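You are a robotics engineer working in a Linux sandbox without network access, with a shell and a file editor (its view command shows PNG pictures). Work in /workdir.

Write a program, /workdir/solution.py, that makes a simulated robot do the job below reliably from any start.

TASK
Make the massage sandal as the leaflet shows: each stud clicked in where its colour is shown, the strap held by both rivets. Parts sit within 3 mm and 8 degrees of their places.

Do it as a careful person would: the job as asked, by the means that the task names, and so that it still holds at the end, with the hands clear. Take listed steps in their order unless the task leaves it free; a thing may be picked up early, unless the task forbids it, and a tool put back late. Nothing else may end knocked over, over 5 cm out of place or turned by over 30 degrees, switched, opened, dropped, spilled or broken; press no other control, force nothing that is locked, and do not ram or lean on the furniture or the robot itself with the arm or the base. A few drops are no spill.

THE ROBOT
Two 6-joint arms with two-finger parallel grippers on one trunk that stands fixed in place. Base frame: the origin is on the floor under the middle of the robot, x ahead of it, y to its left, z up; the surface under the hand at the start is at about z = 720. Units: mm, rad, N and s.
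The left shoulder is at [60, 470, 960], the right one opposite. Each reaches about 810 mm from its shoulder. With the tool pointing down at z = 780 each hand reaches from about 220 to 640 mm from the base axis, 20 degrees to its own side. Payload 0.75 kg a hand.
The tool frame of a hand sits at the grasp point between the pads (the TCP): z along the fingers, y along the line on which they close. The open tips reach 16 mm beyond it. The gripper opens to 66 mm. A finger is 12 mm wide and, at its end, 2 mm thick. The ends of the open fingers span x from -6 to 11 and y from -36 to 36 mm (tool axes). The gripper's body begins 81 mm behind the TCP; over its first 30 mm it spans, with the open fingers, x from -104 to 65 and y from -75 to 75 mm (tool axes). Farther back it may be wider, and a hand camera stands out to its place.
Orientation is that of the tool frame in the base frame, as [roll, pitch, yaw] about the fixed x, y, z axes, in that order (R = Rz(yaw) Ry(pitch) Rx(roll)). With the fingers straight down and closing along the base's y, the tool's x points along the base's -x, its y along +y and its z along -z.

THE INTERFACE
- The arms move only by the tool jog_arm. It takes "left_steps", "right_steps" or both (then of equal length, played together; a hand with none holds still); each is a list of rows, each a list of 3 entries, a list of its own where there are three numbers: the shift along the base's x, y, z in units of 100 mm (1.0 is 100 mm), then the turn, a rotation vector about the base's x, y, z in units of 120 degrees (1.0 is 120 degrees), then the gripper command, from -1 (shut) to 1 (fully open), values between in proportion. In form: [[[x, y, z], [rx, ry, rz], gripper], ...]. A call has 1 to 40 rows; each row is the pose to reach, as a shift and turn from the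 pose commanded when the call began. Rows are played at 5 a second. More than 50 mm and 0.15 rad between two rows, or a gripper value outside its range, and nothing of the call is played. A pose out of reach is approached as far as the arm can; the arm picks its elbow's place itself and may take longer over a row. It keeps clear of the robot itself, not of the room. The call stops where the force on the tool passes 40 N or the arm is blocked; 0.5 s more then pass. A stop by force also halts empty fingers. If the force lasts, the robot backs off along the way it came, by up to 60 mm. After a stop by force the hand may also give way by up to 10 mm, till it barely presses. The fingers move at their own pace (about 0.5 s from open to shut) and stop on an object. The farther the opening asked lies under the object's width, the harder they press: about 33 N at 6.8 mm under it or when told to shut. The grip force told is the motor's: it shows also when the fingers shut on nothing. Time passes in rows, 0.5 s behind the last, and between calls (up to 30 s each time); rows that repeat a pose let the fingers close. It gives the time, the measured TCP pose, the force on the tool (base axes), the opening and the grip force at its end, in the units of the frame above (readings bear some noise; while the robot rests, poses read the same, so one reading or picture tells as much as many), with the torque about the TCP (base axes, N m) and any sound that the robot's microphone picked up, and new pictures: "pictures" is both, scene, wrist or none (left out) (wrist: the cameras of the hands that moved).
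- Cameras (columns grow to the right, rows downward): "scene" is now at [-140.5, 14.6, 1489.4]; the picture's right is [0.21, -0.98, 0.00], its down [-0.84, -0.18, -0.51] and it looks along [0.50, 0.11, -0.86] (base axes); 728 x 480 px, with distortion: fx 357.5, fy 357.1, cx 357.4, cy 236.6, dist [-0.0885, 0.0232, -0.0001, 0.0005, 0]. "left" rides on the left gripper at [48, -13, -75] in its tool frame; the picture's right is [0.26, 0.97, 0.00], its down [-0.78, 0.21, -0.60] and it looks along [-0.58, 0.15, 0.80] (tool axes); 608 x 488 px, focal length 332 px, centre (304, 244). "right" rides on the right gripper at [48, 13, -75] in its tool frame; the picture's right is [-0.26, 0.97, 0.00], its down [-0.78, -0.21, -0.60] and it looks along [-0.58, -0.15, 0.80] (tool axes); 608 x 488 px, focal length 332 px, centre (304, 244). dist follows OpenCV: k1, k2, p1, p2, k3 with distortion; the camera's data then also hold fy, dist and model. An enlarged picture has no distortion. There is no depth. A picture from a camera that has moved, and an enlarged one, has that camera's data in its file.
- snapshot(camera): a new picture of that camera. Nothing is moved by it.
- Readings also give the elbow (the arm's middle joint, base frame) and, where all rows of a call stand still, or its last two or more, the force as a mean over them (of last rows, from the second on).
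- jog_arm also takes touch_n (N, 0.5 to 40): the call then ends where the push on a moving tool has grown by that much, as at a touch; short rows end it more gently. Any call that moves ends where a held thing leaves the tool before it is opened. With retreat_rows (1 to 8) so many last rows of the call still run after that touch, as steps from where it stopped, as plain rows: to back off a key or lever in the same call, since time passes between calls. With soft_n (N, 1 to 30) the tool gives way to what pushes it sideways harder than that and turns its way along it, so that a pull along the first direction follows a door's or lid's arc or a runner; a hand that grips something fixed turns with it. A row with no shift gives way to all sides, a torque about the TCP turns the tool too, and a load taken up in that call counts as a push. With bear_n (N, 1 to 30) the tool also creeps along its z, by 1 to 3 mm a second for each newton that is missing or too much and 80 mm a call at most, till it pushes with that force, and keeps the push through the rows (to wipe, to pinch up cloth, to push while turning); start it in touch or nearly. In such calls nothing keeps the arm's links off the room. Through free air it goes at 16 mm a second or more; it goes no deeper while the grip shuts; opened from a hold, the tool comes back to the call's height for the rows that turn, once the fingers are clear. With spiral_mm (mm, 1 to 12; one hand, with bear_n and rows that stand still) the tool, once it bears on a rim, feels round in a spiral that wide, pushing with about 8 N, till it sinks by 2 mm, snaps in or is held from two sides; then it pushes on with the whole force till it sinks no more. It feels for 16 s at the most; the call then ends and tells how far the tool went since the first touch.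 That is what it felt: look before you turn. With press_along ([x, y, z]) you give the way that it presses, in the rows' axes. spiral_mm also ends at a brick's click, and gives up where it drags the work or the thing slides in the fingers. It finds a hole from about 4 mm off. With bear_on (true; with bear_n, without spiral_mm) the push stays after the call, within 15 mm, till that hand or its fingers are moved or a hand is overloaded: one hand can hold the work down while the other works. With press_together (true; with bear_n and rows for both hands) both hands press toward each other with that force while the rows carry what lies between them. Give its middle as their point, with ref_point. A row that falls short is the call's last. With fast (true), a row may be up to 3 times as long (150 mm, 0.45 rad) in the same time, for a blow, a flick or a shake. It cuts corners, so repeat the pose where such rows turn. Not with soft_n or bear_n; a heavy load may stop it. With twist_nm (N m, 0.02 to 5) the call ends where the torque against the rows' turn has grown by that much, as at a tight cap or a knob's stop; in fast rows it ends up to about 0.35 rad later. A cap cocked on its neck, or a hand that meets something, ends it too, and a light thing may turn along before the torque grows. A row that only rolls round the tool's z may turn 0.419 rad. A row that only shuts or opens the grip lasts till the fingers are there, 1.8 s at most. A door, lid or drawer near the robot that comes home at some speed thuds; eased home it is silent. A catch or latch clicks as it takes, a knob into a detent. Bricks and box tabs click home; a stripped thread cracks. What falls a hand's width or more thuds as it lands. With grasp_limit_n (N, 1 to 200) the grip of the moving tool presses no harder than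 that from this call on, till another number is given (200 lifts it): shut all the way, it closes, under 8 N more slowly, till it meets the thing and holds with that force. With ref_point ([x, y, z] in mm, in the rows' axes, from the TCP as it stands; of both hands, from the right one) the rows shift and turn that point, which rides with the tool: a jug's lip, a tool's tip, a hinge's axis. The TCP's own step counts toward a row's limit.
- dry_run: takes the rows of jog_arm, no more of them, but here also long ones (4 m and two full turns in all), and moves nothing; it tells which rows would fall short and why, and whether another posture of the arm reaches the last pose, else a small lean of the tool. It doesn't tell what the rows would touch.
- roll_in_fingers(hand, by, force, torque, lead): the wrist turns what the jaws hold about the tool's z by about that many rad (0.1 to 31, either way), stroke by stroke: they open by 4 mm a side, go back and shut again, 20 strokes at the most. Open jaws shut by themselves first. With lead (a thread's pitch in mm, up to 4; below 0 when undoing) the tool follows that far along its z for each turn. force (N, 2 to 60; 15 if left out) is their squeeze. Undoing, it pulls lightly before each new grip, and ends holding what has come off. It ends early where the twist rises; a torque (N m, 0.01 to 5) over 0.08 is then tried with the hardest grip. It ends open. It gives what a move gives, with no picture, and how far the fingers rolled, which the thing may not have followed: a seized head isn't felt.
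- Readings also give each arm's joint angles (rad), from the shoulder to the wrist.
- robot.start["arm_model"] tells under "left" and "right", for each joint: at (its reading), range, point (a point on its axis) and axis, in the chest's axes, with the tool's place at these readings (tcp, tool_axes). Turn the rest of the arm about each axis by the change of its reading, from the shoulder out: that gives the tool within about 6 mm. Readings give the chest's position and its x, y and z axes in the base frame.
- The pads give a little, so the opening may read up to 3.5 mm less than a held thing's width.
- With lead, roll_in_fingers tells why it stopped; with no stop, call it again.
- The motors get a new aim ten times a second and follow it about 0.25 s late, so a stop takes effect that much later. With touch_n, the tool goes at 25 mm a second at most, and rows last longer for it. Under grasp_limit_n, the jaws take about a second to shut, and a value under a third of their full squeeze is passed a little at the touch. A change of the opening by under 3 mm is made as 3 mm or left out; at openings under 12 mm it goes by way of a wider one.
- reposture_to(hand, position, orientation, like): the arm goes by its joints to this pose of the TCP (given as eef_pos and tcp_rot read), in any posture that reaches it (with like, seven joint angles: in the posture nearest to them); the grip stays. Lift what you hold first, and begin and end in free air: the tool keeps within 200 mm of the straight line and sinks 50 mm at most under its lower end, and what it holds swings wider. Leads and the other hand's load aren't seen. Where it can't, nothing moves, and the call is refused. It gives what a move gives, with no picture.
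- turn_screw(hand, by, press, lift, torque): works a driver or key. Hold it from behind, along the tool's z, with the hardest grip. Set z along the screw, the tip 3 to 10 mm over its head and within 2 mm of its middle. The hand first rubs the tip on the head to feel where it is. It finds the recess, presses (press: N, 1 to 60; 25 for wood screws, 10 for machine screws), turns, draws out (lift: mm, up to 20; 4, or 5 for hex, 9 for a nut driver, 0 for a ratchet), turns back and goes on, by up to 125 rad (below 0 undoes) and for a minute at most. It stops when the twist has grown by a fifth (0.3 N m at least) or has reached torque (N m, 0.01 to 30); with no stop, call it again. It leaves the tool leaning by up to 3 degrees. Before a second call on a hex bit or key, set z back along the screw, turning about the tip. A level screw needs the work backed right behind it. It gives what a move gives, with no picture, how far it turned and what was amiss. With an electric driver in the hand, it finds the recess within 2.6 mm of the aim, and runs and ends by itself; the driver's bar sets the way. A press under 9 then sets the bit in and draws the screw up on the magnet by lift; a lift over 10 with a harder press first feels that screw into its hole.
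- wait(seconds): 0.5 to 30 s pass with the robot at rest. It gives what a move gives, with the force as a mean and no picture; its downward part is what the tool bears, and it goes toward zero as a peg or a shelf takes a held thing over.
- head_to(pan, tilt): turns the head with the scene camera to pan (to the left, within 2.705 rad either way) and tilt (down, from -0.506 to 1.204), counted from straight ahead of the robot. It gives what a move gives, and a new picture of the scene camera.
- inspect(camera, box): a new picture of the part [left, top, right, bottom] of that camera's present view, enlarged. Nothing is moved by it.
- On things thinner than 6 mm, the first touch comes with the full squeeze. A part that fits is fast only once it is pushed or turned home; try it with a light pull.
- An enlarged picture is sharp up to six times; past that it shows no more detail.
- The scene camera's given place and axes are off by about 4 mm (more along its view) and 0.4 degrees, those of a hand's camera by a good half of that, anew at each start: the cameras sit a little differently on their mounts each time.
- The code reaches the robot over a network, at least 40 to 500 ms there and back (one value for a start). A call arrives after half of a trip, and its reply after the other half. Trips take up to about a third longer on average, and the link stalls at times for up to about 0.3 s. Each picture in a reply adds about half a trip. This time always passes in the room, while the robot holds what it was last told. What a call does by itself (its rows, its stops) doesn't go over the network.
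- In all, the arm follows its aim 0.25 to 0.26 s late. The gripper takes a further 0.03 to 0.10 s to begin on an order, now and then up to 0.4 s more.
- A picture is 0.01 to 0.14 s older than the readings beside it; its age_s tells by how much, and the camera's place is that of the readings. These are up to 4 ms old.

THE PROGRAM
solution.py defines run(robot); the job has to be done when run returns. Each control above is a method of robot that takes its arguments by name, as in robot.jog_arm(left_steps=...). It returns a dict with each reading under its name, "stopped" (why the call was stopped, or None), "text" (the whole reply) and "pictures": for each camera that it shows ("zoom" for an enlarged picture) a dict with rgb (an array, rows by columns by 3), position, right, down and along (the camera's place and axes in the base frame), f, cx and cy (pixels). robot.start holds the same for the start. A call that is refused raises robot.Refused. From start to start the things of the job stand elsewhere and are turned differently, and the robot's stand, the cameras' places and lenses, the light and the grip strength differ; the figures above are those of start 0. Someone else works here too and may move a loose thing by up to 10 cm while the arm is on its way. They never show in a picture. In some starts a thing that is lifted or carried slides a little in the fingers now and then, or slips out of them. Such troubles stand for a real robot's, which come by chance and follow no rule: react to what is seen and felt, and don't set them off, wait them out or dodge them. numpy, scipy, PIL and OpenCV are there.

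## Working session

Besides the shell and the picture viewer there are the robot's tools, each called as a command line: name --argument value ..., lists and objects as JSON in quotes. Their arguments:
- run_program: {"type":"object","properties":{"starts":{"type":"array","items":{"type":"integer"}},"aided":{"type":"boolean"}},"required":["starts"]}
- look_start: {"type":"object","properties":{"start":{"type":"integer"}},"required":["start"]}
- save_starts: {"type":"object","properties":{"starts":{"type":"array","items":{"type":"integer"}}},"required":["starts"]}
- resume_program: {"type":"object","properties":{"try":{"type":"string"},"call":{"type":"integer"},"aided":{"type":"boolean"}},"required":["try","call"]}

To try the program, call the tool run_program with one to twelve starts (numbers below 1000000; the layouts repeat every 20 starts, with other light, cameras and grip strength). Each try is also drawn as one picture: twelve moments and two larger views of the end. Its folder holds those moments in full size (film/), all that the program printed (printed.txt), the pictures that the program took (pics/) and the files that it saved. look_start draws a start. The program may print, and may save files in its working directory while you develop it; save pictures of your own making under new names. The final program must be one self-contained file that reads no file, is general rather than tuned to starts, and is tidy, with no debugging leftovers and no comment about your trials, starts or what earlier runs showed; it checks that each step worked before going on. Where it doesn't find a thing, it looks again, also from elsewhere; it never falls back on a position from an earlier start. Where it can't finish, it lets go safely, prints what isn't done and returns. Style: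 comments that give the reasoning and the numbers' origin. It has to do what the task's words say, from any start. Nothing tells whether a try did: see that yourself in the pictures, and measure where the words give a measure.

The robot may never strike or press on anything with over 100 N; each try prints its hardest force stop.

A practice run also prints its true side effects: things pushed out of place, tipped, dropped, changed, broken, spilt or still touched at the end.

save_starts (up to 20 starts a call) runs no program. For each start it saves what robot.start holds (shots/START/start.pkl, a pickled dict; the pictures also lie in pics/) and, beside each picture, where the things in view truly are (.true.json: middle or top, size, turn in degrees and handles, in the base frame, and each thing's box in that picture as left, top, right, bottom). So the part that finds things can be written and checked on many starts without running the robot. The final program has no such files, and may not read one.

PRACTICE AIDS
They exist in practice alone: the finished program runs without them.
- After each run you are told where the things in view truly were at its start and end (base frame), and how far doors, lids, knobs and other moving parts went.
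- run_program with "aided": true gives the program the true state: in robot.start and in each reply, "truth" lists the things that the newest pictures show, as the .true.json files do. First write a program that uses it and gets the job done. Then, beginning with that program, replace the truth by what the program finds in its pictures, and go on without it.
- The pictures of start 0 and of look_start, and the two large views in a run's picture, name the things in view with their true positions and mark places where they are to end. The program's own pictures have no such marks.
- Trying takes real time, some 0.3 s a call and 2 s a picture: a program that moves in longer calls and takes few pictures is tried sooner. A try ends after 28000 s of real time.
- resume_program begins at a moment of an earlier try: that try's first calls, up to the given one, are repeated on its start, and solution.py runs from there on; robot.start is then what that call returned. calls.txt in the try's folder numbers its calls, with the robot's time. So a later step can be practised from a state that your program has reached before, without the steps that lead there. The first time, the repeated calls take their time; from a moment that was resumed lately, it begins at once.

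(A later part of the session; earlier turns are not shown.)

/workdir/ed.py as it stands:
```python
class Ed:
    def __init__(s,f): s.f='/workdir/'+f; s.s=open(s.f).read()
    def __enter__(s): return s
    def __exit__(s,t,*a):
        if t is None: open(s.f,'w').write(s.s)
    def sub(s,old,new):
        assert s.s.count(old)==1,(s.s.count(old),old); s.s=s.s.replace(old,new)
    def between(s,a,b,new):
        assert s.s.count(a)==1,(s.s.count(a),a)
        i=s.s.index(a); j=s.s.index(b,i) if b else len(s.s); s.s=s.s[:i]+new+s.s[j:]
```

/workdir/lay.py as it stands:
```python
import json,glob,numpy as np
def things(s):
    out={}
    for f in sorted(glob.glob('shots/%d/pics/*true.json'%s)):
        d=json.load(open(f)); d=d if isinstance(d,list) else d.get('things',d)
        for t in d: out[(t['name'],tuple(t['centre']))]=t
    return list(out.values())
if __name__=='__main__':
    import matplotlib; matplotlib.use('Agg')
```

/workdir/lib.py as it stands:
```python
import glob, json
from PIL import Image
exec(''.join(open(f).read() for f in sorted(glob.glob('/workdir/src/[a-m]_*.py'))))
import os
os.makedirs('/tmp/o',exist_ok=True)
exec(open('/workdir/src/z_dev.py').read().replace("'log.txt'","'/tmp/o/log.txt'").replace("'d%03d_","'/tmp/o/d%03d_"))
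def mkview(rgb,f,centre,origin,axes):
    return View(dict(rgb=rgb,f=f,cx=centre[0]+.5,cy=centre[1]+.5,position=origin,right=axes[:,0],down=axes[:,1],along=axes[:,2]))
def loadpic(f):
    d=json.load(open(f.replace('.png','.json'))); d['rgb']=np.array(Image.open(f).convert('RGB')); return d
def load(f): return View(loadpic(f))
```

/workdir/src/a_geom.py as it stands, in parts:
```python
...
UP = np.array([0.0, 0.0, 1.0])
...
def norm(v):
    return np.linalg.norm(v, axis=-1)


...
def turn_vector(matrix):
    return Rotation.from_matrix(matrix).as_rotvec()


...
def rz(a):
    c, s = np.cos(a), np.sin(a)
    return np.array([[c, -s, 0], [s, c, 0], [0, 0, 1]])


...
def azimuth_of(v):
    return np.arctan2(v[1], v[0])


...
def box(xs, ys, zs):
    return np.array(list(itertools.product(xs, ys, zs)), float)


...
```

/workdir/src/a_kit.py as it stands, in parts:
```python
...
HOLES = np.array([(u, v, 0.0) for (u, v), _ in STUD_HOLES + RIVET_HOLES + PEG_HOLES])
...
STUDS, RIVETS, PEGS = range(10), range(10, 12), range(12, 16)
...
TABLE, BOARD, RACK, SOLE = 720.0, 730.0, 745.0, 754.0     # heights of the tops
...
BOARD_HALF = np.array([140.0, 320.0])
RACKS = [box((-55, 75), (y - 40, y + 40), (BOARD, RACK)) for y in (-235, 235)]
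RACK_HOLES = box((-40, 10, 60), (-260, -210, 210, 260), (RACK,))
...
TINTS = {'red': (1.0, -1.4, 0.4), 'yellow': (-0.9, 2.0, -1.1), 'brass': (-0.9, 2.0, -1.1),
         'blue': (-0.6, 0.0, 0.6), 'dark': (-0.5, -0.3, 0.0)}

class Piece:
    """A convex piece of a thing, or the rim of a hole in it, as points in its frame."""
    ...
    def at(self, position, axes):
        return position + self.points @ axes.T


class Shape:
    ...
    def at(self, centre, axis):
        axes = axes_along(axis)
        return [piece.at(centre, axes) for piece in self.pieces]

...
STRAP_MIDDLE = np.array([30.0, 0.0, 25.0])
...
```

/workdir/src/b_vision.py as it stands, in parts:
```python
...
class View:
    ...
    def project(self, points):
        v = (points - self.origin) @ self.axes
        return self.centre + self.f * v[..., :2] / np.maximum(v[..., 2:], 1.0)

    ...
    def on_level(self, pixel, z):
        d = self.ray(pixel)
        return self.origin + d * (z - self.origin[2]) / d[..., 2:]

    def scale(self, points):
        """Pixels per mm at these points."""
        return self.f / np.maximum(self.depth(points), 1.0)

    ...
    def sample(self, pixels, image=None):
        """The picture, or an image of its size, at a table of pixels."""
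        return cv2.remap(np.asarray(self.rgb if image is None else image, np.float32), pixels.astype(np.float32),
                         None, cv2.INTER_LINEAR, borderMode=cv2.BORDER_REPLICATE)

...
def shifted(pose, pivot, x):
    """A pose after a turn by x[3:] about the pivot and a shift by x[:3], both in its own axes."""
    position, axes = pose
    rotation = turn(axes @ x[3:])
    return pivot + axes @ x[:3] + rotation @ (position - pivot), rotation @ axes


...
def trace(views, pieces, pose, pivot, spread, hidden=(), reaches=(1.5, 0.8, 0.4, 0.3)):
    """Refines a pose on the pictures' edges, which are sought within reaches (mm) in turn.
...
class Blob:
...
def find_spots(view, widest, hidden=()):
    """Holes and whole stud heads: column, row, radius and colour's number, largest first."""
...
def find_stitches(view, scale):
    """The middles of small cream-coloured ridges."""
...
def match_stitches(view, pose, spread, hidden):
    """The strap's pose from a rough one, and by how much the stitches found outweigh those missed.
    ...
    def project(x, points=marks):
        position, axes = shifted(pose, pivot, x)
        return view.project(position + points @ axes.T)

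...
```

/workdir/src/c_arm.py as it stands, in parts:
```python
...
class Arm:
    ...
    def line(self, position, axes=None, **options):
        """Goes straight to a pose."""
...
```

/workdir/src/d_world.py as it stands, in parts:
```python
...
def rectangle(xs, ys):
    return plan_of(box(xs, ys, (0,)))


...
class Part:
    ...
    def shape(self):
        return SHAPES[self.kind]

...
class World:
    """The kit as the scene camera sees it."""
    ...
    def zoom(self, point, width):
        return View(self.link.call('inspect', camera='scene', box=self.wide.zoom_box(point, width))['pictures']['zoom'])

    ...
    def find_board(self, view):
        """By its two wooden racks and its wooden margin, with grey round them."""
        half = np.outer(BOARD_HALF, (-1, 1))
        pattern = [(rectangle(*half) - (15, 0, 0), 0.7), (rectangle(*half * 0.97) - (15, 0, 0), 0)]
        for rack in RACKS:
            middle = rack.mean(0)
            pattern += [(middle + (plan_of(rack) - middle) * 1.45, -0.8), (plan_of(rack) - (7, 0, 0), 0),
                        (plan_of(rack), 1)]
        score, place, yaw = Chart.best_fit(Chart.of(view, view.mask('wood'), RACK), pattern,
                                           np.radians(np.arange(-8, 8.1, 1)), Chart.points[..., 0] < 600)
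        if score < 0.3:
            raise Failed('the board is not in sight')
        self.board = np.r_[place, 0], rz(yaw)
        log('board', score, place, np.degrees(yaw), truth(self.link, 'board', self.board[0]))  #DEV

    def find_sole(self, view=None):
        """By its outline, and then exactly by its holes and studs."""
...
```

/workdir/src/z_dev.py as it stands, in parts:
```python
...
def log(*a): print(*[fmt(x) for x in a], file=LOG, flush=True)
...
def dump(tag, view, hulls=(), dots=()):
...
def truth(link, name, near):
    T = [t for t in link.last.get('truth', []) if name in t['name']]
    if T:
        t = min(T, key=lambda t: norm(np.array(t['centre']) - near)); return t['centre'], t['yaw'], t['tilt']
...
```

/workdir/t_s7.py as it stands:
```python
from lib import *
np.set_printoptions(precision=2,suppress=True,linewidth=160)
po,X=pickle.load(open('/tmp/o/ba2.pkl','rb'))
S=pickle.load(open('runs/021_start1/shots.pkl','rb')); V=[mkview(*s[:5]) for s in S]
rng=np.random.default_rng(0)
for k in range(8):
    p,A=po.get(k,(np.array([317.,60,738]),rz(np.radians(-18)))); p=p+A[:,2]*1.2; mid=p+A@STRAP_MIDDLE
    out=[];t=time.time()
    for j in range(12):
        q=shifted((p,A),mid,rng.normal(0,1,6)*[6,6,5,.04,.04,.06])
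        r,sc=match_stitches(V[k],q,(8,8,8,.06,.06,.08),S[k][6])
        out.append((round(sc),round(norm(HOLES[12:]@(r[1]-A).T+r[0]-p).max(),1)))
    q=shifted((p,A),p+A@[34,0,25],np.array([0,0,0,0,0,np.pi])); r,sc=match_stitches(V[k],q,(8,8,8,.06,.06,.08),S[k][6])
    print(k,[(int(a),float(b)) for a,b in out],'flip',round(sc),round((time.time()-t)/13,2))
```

View /workdir/v/a.png

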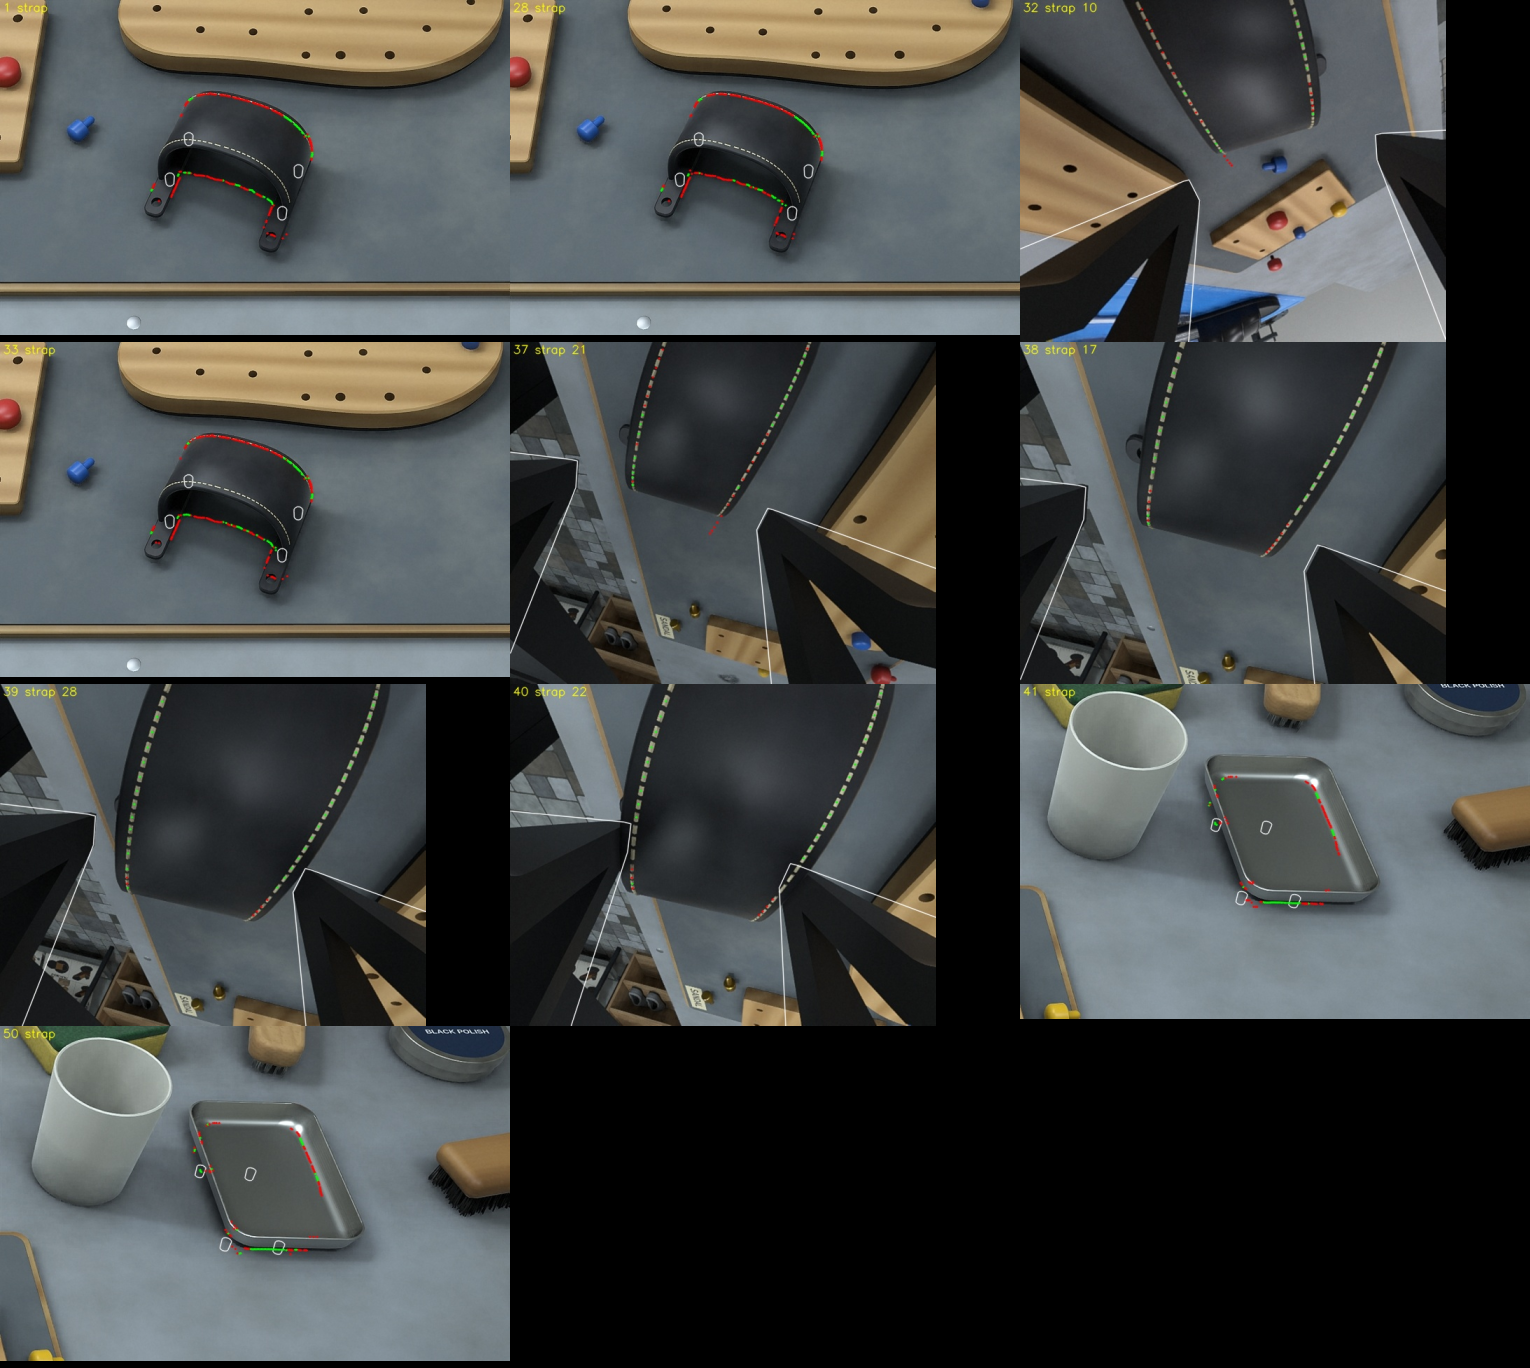

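```bash
cd /workdir; ls -la --time-style=full-iso runs/022_start1/{d001_strap.jpg,d056_part.jpg,log.txt}; ls runs/022_start1/pics | grep png | tr '\n' ' '; cat t_world.py | head -50; sed -n 68,80p runs/022_start1/calls.txt
```

```text
-rw-r--r-- 1 agent agent 77242 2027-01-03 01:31:40.831261290 +0000 runs/022_start1/d001_strap.jpg
-rw-r--r-- 1 agent agent 62041 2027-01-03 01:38:01.535453397 +0000 runs/022_start1/d056_part.jpg
-rw-r--r-- 1 agent agent 14122 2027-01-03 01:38:07.408835699 +0000 runs/022_start1/log.txt
000_left.png 000_right.png 000_scene.png 002_left.png 005_right.png 006_scene.png 007_zoom.png 008_zoom.png 009_zoom.png 010_zoom.png 011_zoom.png 012_zoom.png 016_zoom.png 019_zoom.png 021_zoom.png 024_zoom.png 026_zoom.png 029_zoom.png 035_zoom.png 038_zoom.png 040_zoom.png 043_zoom.png 045_zoom.png 048_zoom.png 054_zoom.png 056_zoom.png 061_zoom.png 065_zoom.png 068_right.png 070_zoom.png 071_right.png 076_zoom.png 077_right.png 088_zoom.png 089_zoom.png 090_zoom.png 091_zoom.png 092_zoom.png 093_zoom.png 097_zoom.png 101_zoom.png 102_zoom.png 103_zoom.png 104_zoom.png 105_zoom.png 106_zoom.png 110_zoom.png 112_zoom.png 115_zoom.png 119_zoom.png 129_zoom.png 130_zoom.png 131_zoom.png 132_zoom.png 133_zoom.png 134_zoom.png 135_zoom.png 136_zoom.png 137_zoom.png 138_zoom.png 139_zoom.png 140_zoom.png 141_zoom.png 142_zoom.png 144_zoom.png 147_zoom.png 151_zoom.png 154_zoom.png 159_zoom.png 162_zoom.png 166_zoom.png 168_zoom.png 170_zoom.png 173_zoom.png 175_zoom.png 180_zoom.png 181_zoom.png 182_zoom.png 183_zoom.png 184_zoom.png 185_zoom.png 186_zoom.png 187_zoom.png 188_zoom.png 189_zoom.png 190_zoom.png 191_zoom.png 192_zoom.png 193_zoom.png 194_zoom.png 198_zoom.png 201_zoom.png 206_zoom.png # offline: a fake link that crops the saved wide picture (low resolution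), only to catch errors
from lib import *
class Fake:
    last={}
    def __init__(s,r): s.r=r
    def call(s,c,**k):
        p=loadpic(s.r+'/pics/002_scene.png')
        if c=='head_to': return {'pictures':{'scene':p}}
        l,t,r,b=k['box']; z=728/(r-l); K=np.array([[p['f'],0,p['cx']],[0,p['f'],p['cy']],[0,0,1]]); N=np.array([[p['f']*z,0,(p['cx']-l)*z],[0,p['f']*z,(p['cy']-t)*z],[0,0,1]])
        if z>2.5:
            c=View(p).on_level([(l+r)/2,(t+b)/2],730); return {'pictures':{'zoom':min([loadpic(s.r+'/pics/00%d_zoom.png'%k) for k in(4,5,6)],key=lambda q:norm(View(q).project(c)-[364,240]))}}
        return {'pictures':{'zoom':dict(p,rgb=cv2.undistort(p['rgb'],K,np.array(p['dist']),None,N),f=N[0,0],cx=N[0,2],cy=N[1,2])}}
for r in sorted(glob.glob('/workdir/runs/003_*')):
    f=Fake(r); f.last={'truth':json.load(open(r+'/truth.json'))}; w=World(f); w.aim_head(); t=time.time()
    try: w.survey()
    except Failed as e: log('FAILED',e)
    log(r[-2:],w.board[0],np.degrees(turn_vector(w.board[1]))[2],truth(f,'board',np.zeros(3)),len(w.parts),sum(p.kind=='brass' for p in w.parts),time.time()-t)
68 131.0 s jog_arm
69 138.8 s jog_arm
70 139.1 s inspect
71 140.4 s inspect
72 140.9 s inspect
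73 141.7 s inspect
74 142.3 s inspect
75 142.9 s inspect
76 152.5 s jog_arm
77 153.9 s jog_arm
78 154.2 s inspect
79 156.4 s jog_arm
80 164.8 s jog_arm
```

```bash
cd /workdir && for d in runs/019_* runs/003_* runs/020* runs/022*; do echo $d $(ls -lt --time-style=+%T $d $d/pics | awk '{print $6}' | grep : | sort | sed -n '1p;$p' | tr '\n' ' ') $(wc -l < $d/calls.txt) $(ls $d/pics/*.png | wc -l); done; nproc; free -g | head -2
```

```text
runs/019_start20 00:00:00 22:30:13 15 10
runs/019_start25 00:00:00 22:30:46 31 16
runs/019_start28 00:00:00 22:30:25 15 10
runs/019_start35 00:00:00 22:30:09 15 10
runs/019_start37 00:00:00 22:30:13 15 10
runs/019_start39 00:00:00 22:30:16 15 10
runs/003_start20 00:00:00 21:13:42 6 8
runs/003_start22 00:00:00 21:12:59 6 8
runs/003_start23 00:00:00 21:13:42 6 8
runs/003_start24 00:00:00 21:12:57 6 8
runs/003_start25 00:00:00 21:13:23 6 8
runs/003_start26 00:00:00 21:12:57 6 8
runs/003_start27 00:00:00 21:13:22 6 8
runs/003_start28 00:00:00 21:13:26 6 8
runs/003_start29 00:00:00 21:13:07 6 8
runs/003_start30 00:00:00 21:13:23 6 8
runs/020_start1 00:00:00 23:05:12 139 60
runs/022_start1 00:00:00 01:38:47 178 93
2
               total        used        free      shared  buff/cache   available
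Mem:               3           0           3           0           0           3
```

```bash
cd /workdir && cat > t_b1.py <<'E'
from lib import *
from lay import things
TINTS['wood']=(0.7,0,-0.7)
class L: last={}
for f,n in [('runs/022_start1/pics/007_zoom.png',1),('runs/022_start1/pics/180_zoom.png',1)]+[(sorted(glob.glob('runs/019_start%d/pics/*zoom.png'%s))[0],s%20) for s in (20,25,28,35,37,39)]:
    v=load(f); w=World(L); w.find_board(v); b=[t for t in things(n) if 'work board' in t['name']][0]
    P=[Piece(r,'wood') for r in RACKS]
    pose,sh,g=trace([v],P,w.board,w.board[0],(4,4,.01,1e-4,1e-4,.02),reaches=(5,3,2))
    w.find_sole(v) if 0 else None
    print(f,v.scale(pose[0]+UP*730).round(2),w.board[0],np.degrees(azimuth_of(w.board[1][:,0])).round(1),pose[0].round(1),np.degrees(azimuth_of(pose[1][:,0])).round(2),sh,g,b['centre'],b['yaw'])
    dump('b',v,[p.at(*pose) for p in P][:0])
ims=[cv2.imread(f) for f in sorted(glob.glob('/tmp/o/d00[1-3]_b.jpg'))]
cv2.imwrite('v/a.png',np.vstack([cv2.resize(i[150:330,150:580],None,fx=3,fy=3,interpolation=cv2.INTER_CUBIC) for i in ims[:2]]))
E
rm -f /tmp/o/*; python3 t_b1.py
```

```text
runs/022_start1/pics/007_zoom.png 0.54 [412.   0.   0.] 0.0 [413.    1.3   0. ] 0.21 [108 108] [39. 32.] [410.0, 0.0, 732.0] -90.0
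runs/022_start1/pics/180_zoom.png 0.52 [414.   0.   0.] 1.0 [417.1   1.4   0. ] 0.06 [104 104] [80. 77.] [410.0, 0.0, 732.0] -90.0Traceback (most recent call last):
  File "/workdir/t_b1.py", line 6, in <module>
    v=load(f); w=World(L); w.find_board(v); b=[t for t in things(n) if 'work board' in t['name']][0]
                           ~~~~~~~~~~~~^^^
  File "<string>", line 1184, in find_board
lib.Failed: the board is not in sight
```

View /workdir/v/a.png

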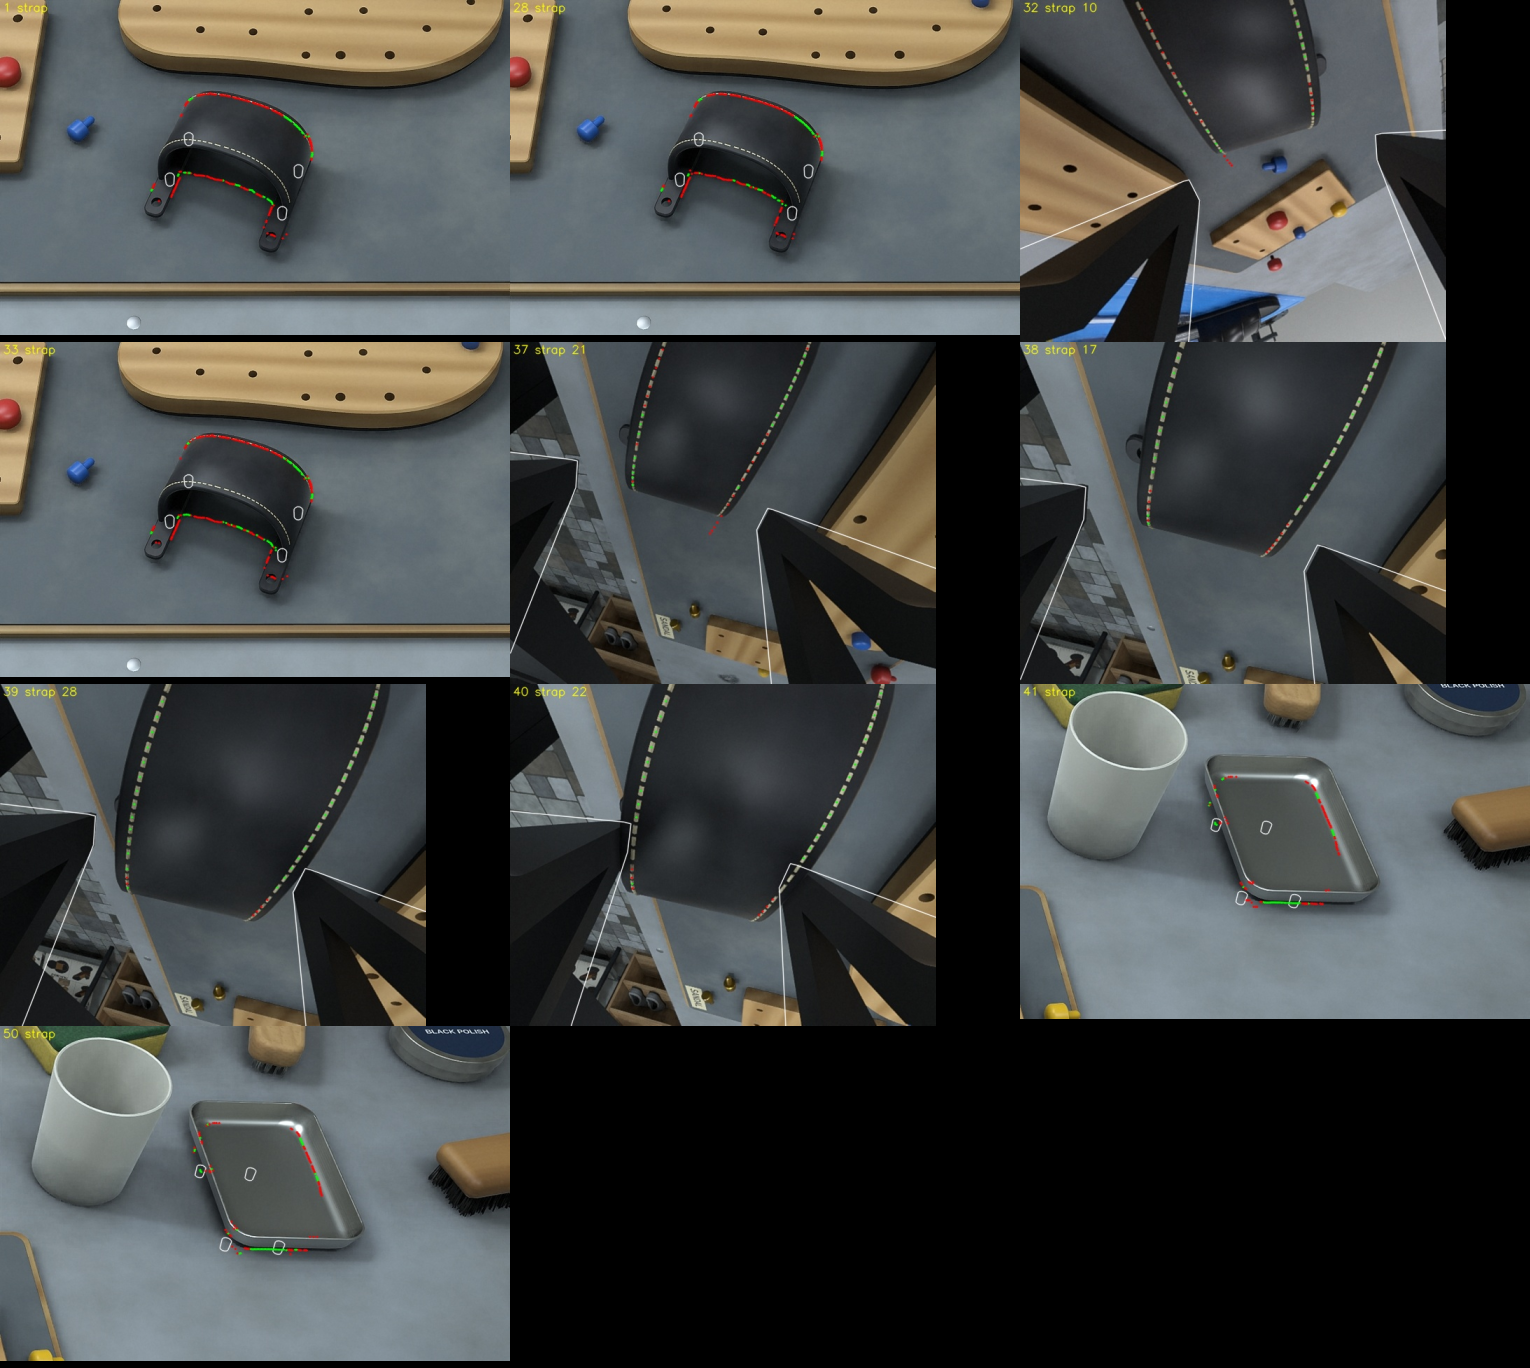

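```bash
cd /workdir && cat > t_b1.py <<'E'
from lib import *
class L: last={}
R='runs/022_start1/pics/'
w=World(L); w.find_board(load(R+'007_zoom.png')); out=[]
for f in ('010','012'):
    v=load(R+f+'_zoom.png'); sp=find_spots(v,15); sp=sp[sp[:,3]==0]
    P=v.on_level(sp[:,:2],RACK); print(np.c_[P[:,:2],sp[:,2]/v.scale(P)].round(1)[np.abs(P[:,1])>190])
    y=-235 if f=='010' else 235
    # top view of the rack at its top's level
    g=np.stack(np.meshgrid(np.arange(520,320,-.25),np.arange(y+90,y-90,-.25),indexing='ij'),-1)
    im=v.sample(v.project(np.dstack([g,np.full(g.shape[:2],RACK)])))[...,::-1].astype(np.uint8).copy()
    for x in range(330,520,10): cv2.line(im,(0,(520-x)*4),(15,(520-x)*4),(0,255,255)); cv2.putText(im,str(x),(18,(520-x)*4+4),0,.4,(0,255,255))
    for yy in range(y-85,y+90,10): cv2.line(im,((y+90-yy)*4,0),((y+90-yy)*4,15),(0,255,255)); cv2.putText(im,str(abs(yy)),((y+90-yy)*4-12,28),0,.4,(0,255,255))
    cv2.rectangle(im,((90-40)*4,(520-487)*4),((90+40)*4,(520-357)*4),(255,255,255))
    out.append(im)
cv2.imwrite('v/a.png',np.hstack(out[::-1]))
E
python3 t_b1.py
```

```text
[[ 425.8 -209.5    8. ]
 [ 373.3 -208.1    3.5]
 [ 373.3 -257.8    3.5]
 [ 423.2 -257.8    3.6]
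 [ 473.3 -257.7    3.6]
 [ 473.3 -208.     3.5]]
[[424.8 261.2   8.5]
 [372.7 210.3   3.5]
 [472.7 260.7   3.5]
 [472.8 210.8   3.5]]
```

View /workdir/v/a.png

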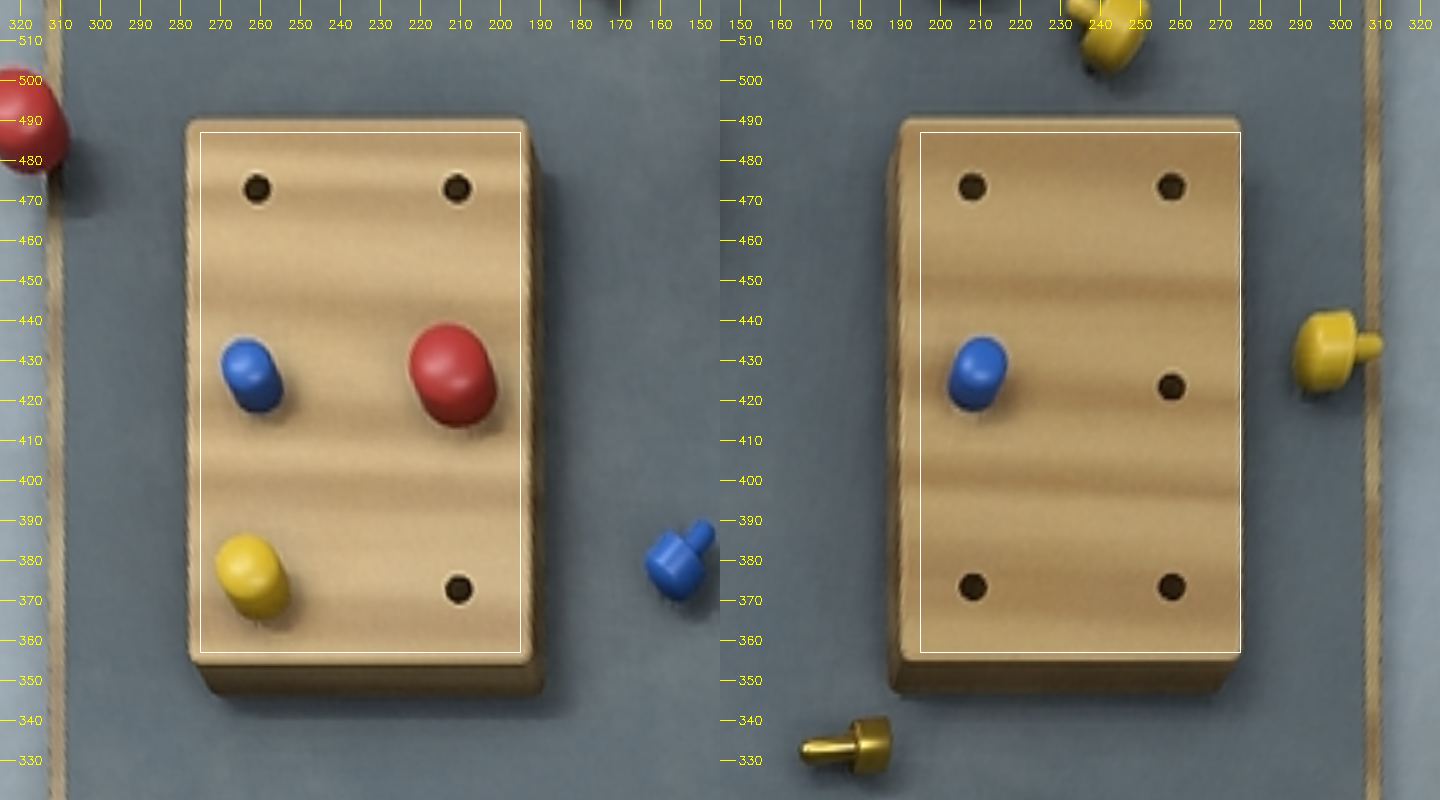

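```bash
cd /workdir && python3 - <<'E'
from ed import Ed
with Ed('src/a_kit.py') as e:
    e.sub("RACKS = [box((-55, 75), (y - 40, y + 40), (BOARD, RACK)) for y in (-235, 235)]","RACKS = [box((-58, 78), (y - 43, y + 43), (BOARD, RACK)) for y in (-235, 235)]")
    e.sub("'dark': (-0.5, -0.3, 0.0)}","'wood': (0.7, 0.0, -0.7), 'dark': (-0.5, -0.3, 0.0)}")
with Ed('src/d_world.py') as e:
    e.sub("        self.board = np.r_[place, 0], rz(yaw)\n        log('board', score, place, np.degrees(yaw), truth(self.link, 'board', self.board[0]))  #DEV\n",
'''        self.board = trace([view], [Piece(rack, 'wood') for rack in RACKS], (np.r_[place, 0], rz(yaw)), np.r_[place, 0],
                           (3, 3, 1e-3, 1e-5, 1e-5, 0.015), reaches=(5, 3, 2))[0]
        log('board', score, self.board[0], np.degrees(azimuth_of(self.board[1][:, 0])))  #DEV
''')
E
cat > t_b2.py <<'E'
from lib import *
class L: last={}
for f in sorted(glob.glob('runs/022_start1/pics/*zoom.png')+glob.glob('runs/020_start1/pics/*zoom.png')):
    v=load(f)
    if v.origin[2]>1400 and v.scale(np.array([410,0,730.]))<.7:
        w=World(L); w.find_board(v); print(f[5:],w.board[0].round(1),np.degrees(azimuth_of(w.board[1][:,0])).round(2))
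E
python3 t_b2.py; grep -n "strap" t_s7.py | head; cat runs/022_start1/pics/110_zoom.json | head -c 600; echo; python3 - <<'E'
from lib import *
for k in (97,101,102,103,104,105,106,110,112,115,119):
    v=load('runs/022_start1/pics/%03d_zoom.png'%k); print(k,v.origin.round(),round(v.f))
E
```

```text
020_start1/pics/007_zoom.png [412.9   1.3  -0. ] -0.09
020_start1/pics/100_zoom.png [413.1   1.4  -0. ] 0.01
020_start1/pics/136_zoom.png [416.2   1.3  -0. ] 0.71
022_start1/pics/007_zoom.png [413.2   1.4  -0. ] 0.03
022_start1/pics/088_zoom.png [412.8   1.3  -0. ] 0.21
022_start1/pics/101_zoom.png [415.    1.3  -0. ] 0.69
022_start1/pics/129_zoom.png [415.    1.4  -0. ] 0.69
022_start1/pics/132_zoom.png [415.    1.3  -0. ] 0.69
022_start1/pics/135_zoom.png [415.1   1.3  -0. ] 0.73
022_start1/pics/138_zoom.png [415.1   1.3  -0. ] 0.72
022_start1/pics/180_zoom.png [415.1   1.3  -0. ] 0.71
022_start1/pics/183_zoom.png [413.2   1.3  -0. ] 0.29
022_start1/pics/186_zoom.png [412.8   1.3  -0. ] 0.2
022_start1/pics/189_zoom.png [413.1   1.3  -0. ] 0.28
{"position": [378.2, 118.1, 886.9], "right": [0.939, -0.0368, -0.3421], "down": [0.2546, -0.5943, 0.7629], "along": [-0.2314, -0.8034, -0.5486], "f": 411.8, "cx": 234.5, "cy": 302.8, "age_s": 0.054}
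97 [335. -22. 883.] 419
101 [-126.    0. 1507.] 486
102 [-126.    0. 1507.] 1719
103 [-126.    0. 1507.] 1929
104 [-126.    0. 1507.] 1107
105 [-126.    0. 1507.] 1130
106 [-126.    0. 1507.] 1100
110 [378. 118. 887.] 412
112 [371. 117. 874.] 502
115 [371. 118. 852.] 454
119 [370. 120. 867.] 454
```

```bash
cd /workdir && cat > t_s8.py <<'E'
from lib import *
import sys
rng=np.random.default_rng(0)
A=rz(np.radians(-18)); true=(np.array([339,54,763.])-A@[22.2,0,26],A)
for k in (97,110,112,115):
    v=load('runs/022_start1/pics/%03d_zoom.png'%k); res=[]; t=time.time()
    for i in range(24):
        x=rng.normal(0,1,6)*[5,5,5,.03,.03,.04]
        p,s=match_stitches(v,shifted(true,true[0]+A@STRAP_MIDDLE,x),(9,9,9,.08,.08,.1),[]); res.append((s,p))
    s0,p0=max(res,key=lambda r:r[0])
    err=[norm((p[0]+HOLES[PEGS]@p[1].T)-(p0[0]+HOLES[PEGS]@p0[1].T)).max() for s,p in res]
    fl=[match_stitches(v,shifted(p0,p0[0]+p0[1]@[34.5,0,0],np.r_[rng.normal(0,4,3),0,0,np.pi]),(9,9,9,.08,.08,.1),[])[1] for i in range(5)]
    print(k,'best %.1f'%s0,(p0[0]-true[0]).round(1),np.degrees(turn_vector(A.T@p0[1])).round(1),'\n  scores',np.round([r[0] for r in res]).astype(int),'\n  err',np.round(err,1),'flip',np.round(fl),'%.1fs'%((time.time()-t)/29))
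    match_stitches(v,p0,(1,1,1,.01,.01,.01),[]); dump('s',v,dots=[(*q,4) for q in find_stitches(v,v.scale(p0[0]+p0[1]@STRAP_MIDDLE))])
cv2.imwrite('v/a.png',np.hstack([cv2.resize(cv2.imread(f)[:330,100:480],None,fx=2,fy=2) for f in sorted(glob.glob('/tmp/o/d00[13]_s.jpg'))]))
E
rm -f /tmp/o/d*; OMP_NUM_THREADS=1 python3 t_s8.py
```

```text
97 best 12.2 [-1.6 -2.1  2.1] [-5.4  0.7 -0.1] 
  scores [ 8 -3 11  8 10  8  9 10 10 11 12 10  9  8  8  8  8 12 10  9 10  8  8  8] 
  err [4.  4.9 0.1 3.9 2.4 4.  3.9 0.1 0.3 0.1 0.  0.1 3.3 3.9 3.9 3.9 3.3 0.1
 0.1 4.  2.4 3.3 4.1 4. ] flip [0. 1. 1. 0. 0.] 0.1s
110 best 21.7 [-3.1 -3.7  8.3] [-0.9  1.5  1.6] 
  scores [ 21  17  21  22  21  20  22  18  21  21 -22  21  17 -10  21  21  22  22
  19  22  21  22  21  15] 
  err [ 0.4  1.3  0.4  0.   0.4  0.6  0.   1.1  0.4  0.4 14.5  0.4  2.1 13.1
  0.5  0.4  0.   0.   0.9  0.   0.4  0.   0.4  2. ] flip [2. 2. 1. 3. 2.] 0.0s
112 best 17.9 [-2.3 -3.   7.5] [-0.2  1.5  1.6] 
  scores [18 17 17 17 17 -1 17 17 17 18  5 17 17 17 18 18 17 17 18 17 17 18 18 18] 
  err [ 0.2  0.2  1.3  0.2  0.2 14.8  0.7  0.3  0.7  0.2  5.7  0.2  0.2  1.3
  0.   0.3  0.4  0.3  0.2  1.3  0.2  0.2  0.2  0.3] flip [-3. -0. -3. -2. -3.] 0.0s
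115 best 28.6 [-2.  -3.1  7.2] [-0.5  1.5  1.6] 
  scores [ 22  -7  28  28  27  28  28  28  29  28  -9  28  28  27  28  28  28  28
  28  28  27 -20  28  -3] 
  err [ 0.2 12.   0.1  0.1  0.1  0.   0.   0.1  0.   0.1 11.8  0.1  0.   0.1
  0.1  0.1  0.1  0.   0.   0.1  0.1 25.7  0.1  9.3] flip [-2. -2. -1. -1. -2.] 0.0s
```

View /workdir/v/a.png

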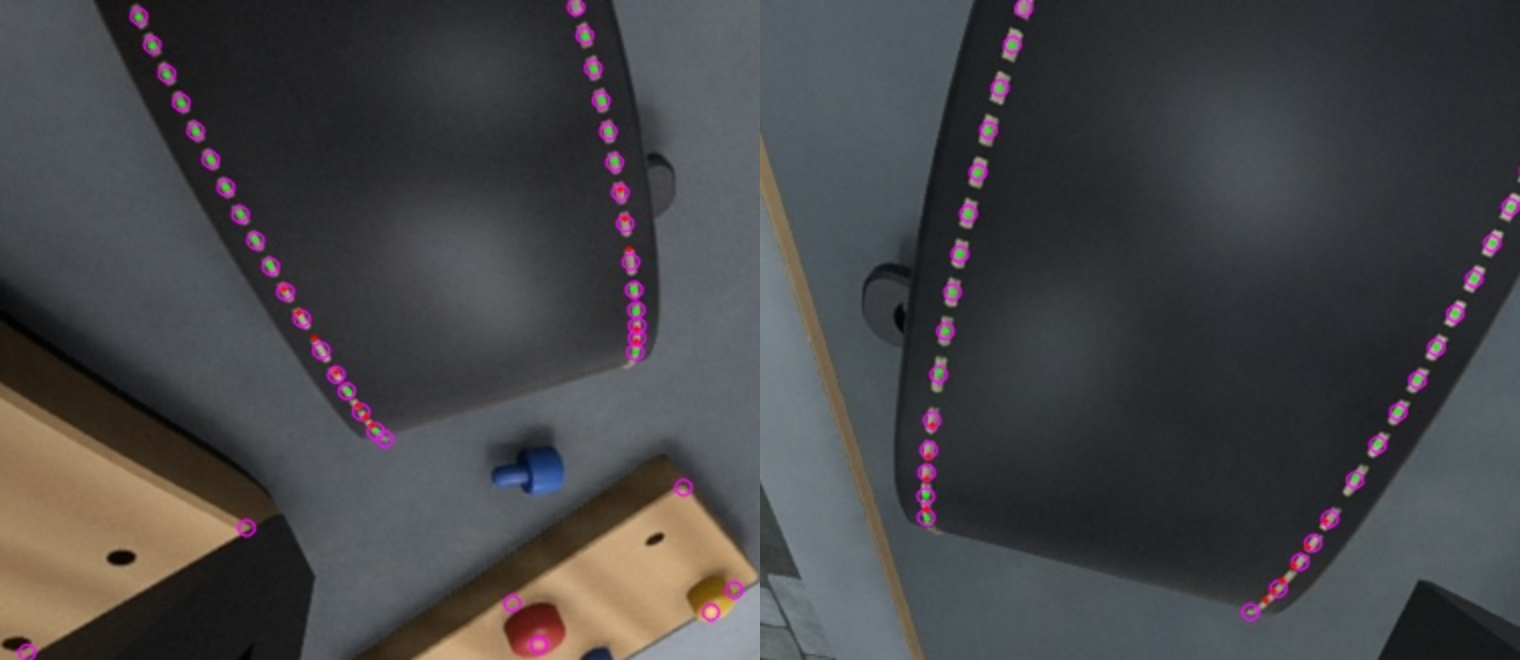

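```bash
cd /workdir && cat t_s7.py; wc -l t_s[1-6].py; cat t_s6.py; cat exp/e15.py
```

```text
from lib import *
np.set_printoptions(precision=2,suppress=True,linewidth=160)
po,X=pickle.load(open('/tmp/o/ba2.pkl','rb'))
S=pickle.load(open('runs/021_start1/shots.pkl','rb')); V=[mkview(*s[:5]) for s in S]
rng=np.random.default_rng(0)
for k in range(8):
    p,A=po.get(k,(np.array([317.,60,738]),rz(np.radians(-18)))); p=p+A[:,2]*1.2; mid=p+A@STRAP_MIDDLE
    out=[];t=time.time()
    for j in range(12):
        q=shifted((p,A),mid,rng.normal(0,1,6)*[6,6,5,.04,.04,.06])
        r,sc=match_stitches(V[k],q,(8,8,8,.06,.06,.08),S[k][6])
        out.append((round(sc),round(norm(HOLES[12:]@(r[1]-A).T+r[0]-p).max(),1)))
    q=shifted((p,A),p+A@[34,0,25],np.array([0,0,0,0,0,np.pi])); r,sc=match_stitches(V[k],q,(8,8,8,.06,.06,.08),S[k][6])
    print(k,[(int(a),float(b)) for a,b in out],'flip',round(sc),round((time.time()-t)/13,2))
   9 t_s1.py
  25 t_s2.py
  28 t_s3.py
  14 t_s4.py
  33 t_s5.py
  49 t_s6.py
 158 total
from lib import *
from scipy.optimize import least_squares
np.set_printoptions(precision=2,suppress=True,linewidth=160)
po,X=pickle.load(open('/tmp/o/ba2.pkl','rb'))
S=pickle.load(open('runs/021_start1/shots.pkl','rb')); V=[mkview(*s[:5]) for s in S]
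t=(np.arange(17)+2.5)*np.pi/44
def f(x):
    W,z0,H0,H1,p=x
    return np.r_[[np.r_[W*np.cos(t)**p-X[s,:,1],z0+H*np.sin(t)**p-X[s,:,2]] for s,H in((0,H0),(1,H1))]].ravel()
o=least_squares(f,[45,4,55,45,.8]); print(o.x,np.sqrt(np.mean(o.fun**2)),np.abs(o.fun).max())
def arch(u,W,H,z0,n=25):
    t=np.linspace(0,np.pi,n); return np.c_[np.full(n,u),W*np.sign(np.cos(t))*np.abs(np.cos(t))**.8,z0+H*np.abs(np.sin(t))**.8]
names='u0 u1 W H0 H1 th fa fb vi vo r zb pr pl hr'.split(); x=np.array([10.5,58.5,45.1,55.2,45.2,4,-14,60,32,46,5,1.2,3,7,3.3])
def model(x):
    u0,u1,W,H0,H1,th,fa,fb,vi,vo,r,zb,pr,pl,hr=x
    e=np.array([arch(u+s*d,W-i,H-i,FOOT) for u,H,s in((u0,H0,1),(u1,H1,-1)) for i,d in((0,1.2),(th*.2,0.3),(th/2,0),(th*.8,0.3),(th,1.2))])
    P=[Piece(e[:,k:k+2].reshape(-1,3),'dark') for k in range(24)]
    C=CIRCLE[::2]
    for s in(1,-1):
        pts=np.concatenate([c*[1,s,1]+C*r for c in box((fa+r,fb-r),(vi+r,vo-r),(zb,FOOT))])
        P+=[Piece(pts,'dark')]
    P+=[Piece(HOLES[k]+np.r_[C*pr+UP*zb,C*pr+UP*(zb-pl)],'dark') for k in PEGS]
    return P
x=np.array([10.5,58.5,45.1,55.4,45.6,4,-14,59,32.5,45.5,4.5,1.4,3,6.5,3.2])
for reach in (1.2,.8,.6,.5):
    P=model(x); obs=[]
    for k in po:
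        v=V[k]; pts,n,num=outline(v,P,po[k],S[k][6]); W=po[k][0]+pts@po[k][1].T; sc=v.scale(W); px=v.project(W)
        steps=np.arange(-16,17)[None]*(reach*sc/12)[:,None]; L=np.log(cv2.GaussianBlur(v.rgb,(0,0),.7)+10)
        tang=n[:,::-1]*[1,-1]
        pr=sum(v.sample(px[:,None]+n[:,None]*steps[...,None]+tang[:,None]*j,L) for j in(-1.5,0,1.5))/3
        g=norm(pr[:,6:]-pr[:,:-6]); b=g.argmax(1); ok=(g.max(1)>.13)&(b>0)&(b<26); e=px+n*steps[np.arange(len(b)),b+3][:,None]
        obs.append((k,e[ok],num[ok],sc[ok]))
    def res(y):
        P=model(y); r=[]
        for k,e,num,sc in obs:
            for j in np.unique(num): r.append(Hull(V[k],P[j].at(*po[k])).outside(e[num==j])/sc[num==j])
        return np.r_[np.concatenate(r),(y-x)*.2]
    o=least_squares(res,x,loss='cauchy',f_scale=.2,max_nfev=8,diff_step=1e-3); x=o.x; print(dict(zip(names,np.round(x,2).tolist())),np.median(np.abs(o.fun)))
ims=[]
for k in (1,3,6,7):
    v=V[k]; z=1.4
    im=cv2.resize((np.clip(v.rgb/255*2.6,0,1)**0.6*255).astype(np.uint8),None,fx=z,fy=z,interpolation=cv2.INTER_CUBIC)
    P=model(x); pts,n,num=outline(v,P,po[k],[])
    for q in (v.project(po[k][0]+pts@po[k][1].T)+.5)*z-.5: cv2.circle(im,tuple(np.int32(q*16).tolist()),12,(255,0,0),-1,cv2.LINE_AA,4)
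    for kk in RIVETS:
        for q in (v.project(po[k][0]+(HOLES[kk]+UP*FOOT+CIRCLE[::2]*x[-1])@po[k][1].T)+.5)*z-.5: cv2.circle(im,tuple(np.int32(q*16).tolist()),12,(0,255,0),-1,cv2.LINE_AA,4)
    ims.append(im)
Image.fromarray(np.vstack([np.hstack(ims[:2]),np.hstack(ims[2:])])).save('v/a.png')
def run(robot):
  try:
    job = Job(robot); job.begin(); job.look(); w = job.world
    L, A = job.arms; out = []
    mid = w.strap[0] + w.strap[1] @ STRAP_MIDDLE
    yaw = azimuth_of(w.strap[1][:, 0])
    pl = job.planner()
    for az in range(0, 360, 45):
        best = None
        for arm in job.arms:
            for tilt in (0.45, 0.3, 0.15):
                R = lean(yaw + np.radians(az), tilt)
                cam = R @ arm.lens.axes[:, 2]
                P = mid - cam * 185 - R @ arm.lens.origin
                c = pl.ground.cost(arm, P, R, 66, 0) - tilt * 5
                if best is None or c < best[0]: best = c, arm, P, R
        c, arm, P, R = best
        log('az', az, c, arm.name)
        if c == np.inf: continue
        job.travel(arm, P, R, pl)
        v = arm.look_at(mid, 170)
        pose, shown, good = trace([v], STRAP + STRAP_PEGS, w.strap, mid, (10, 10, 10, .06, .06, .06), arm.fingers(), (12, 8, 5, 3, 2, 1))
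        dump('strap', v, arm.fingers()); log(pose[0], np.degrees(turn_vector(pose[1])), shown.sum(), good.sum())
        out.append((v.rgb.astype(np.uint8), v.f, v.centre, v.origin, v.axes, pose, arm.fingers()))
    pickle.dump(out, open('shots.pkl', 'wb'))
  except Exception: log(traceback.format_exc())
```

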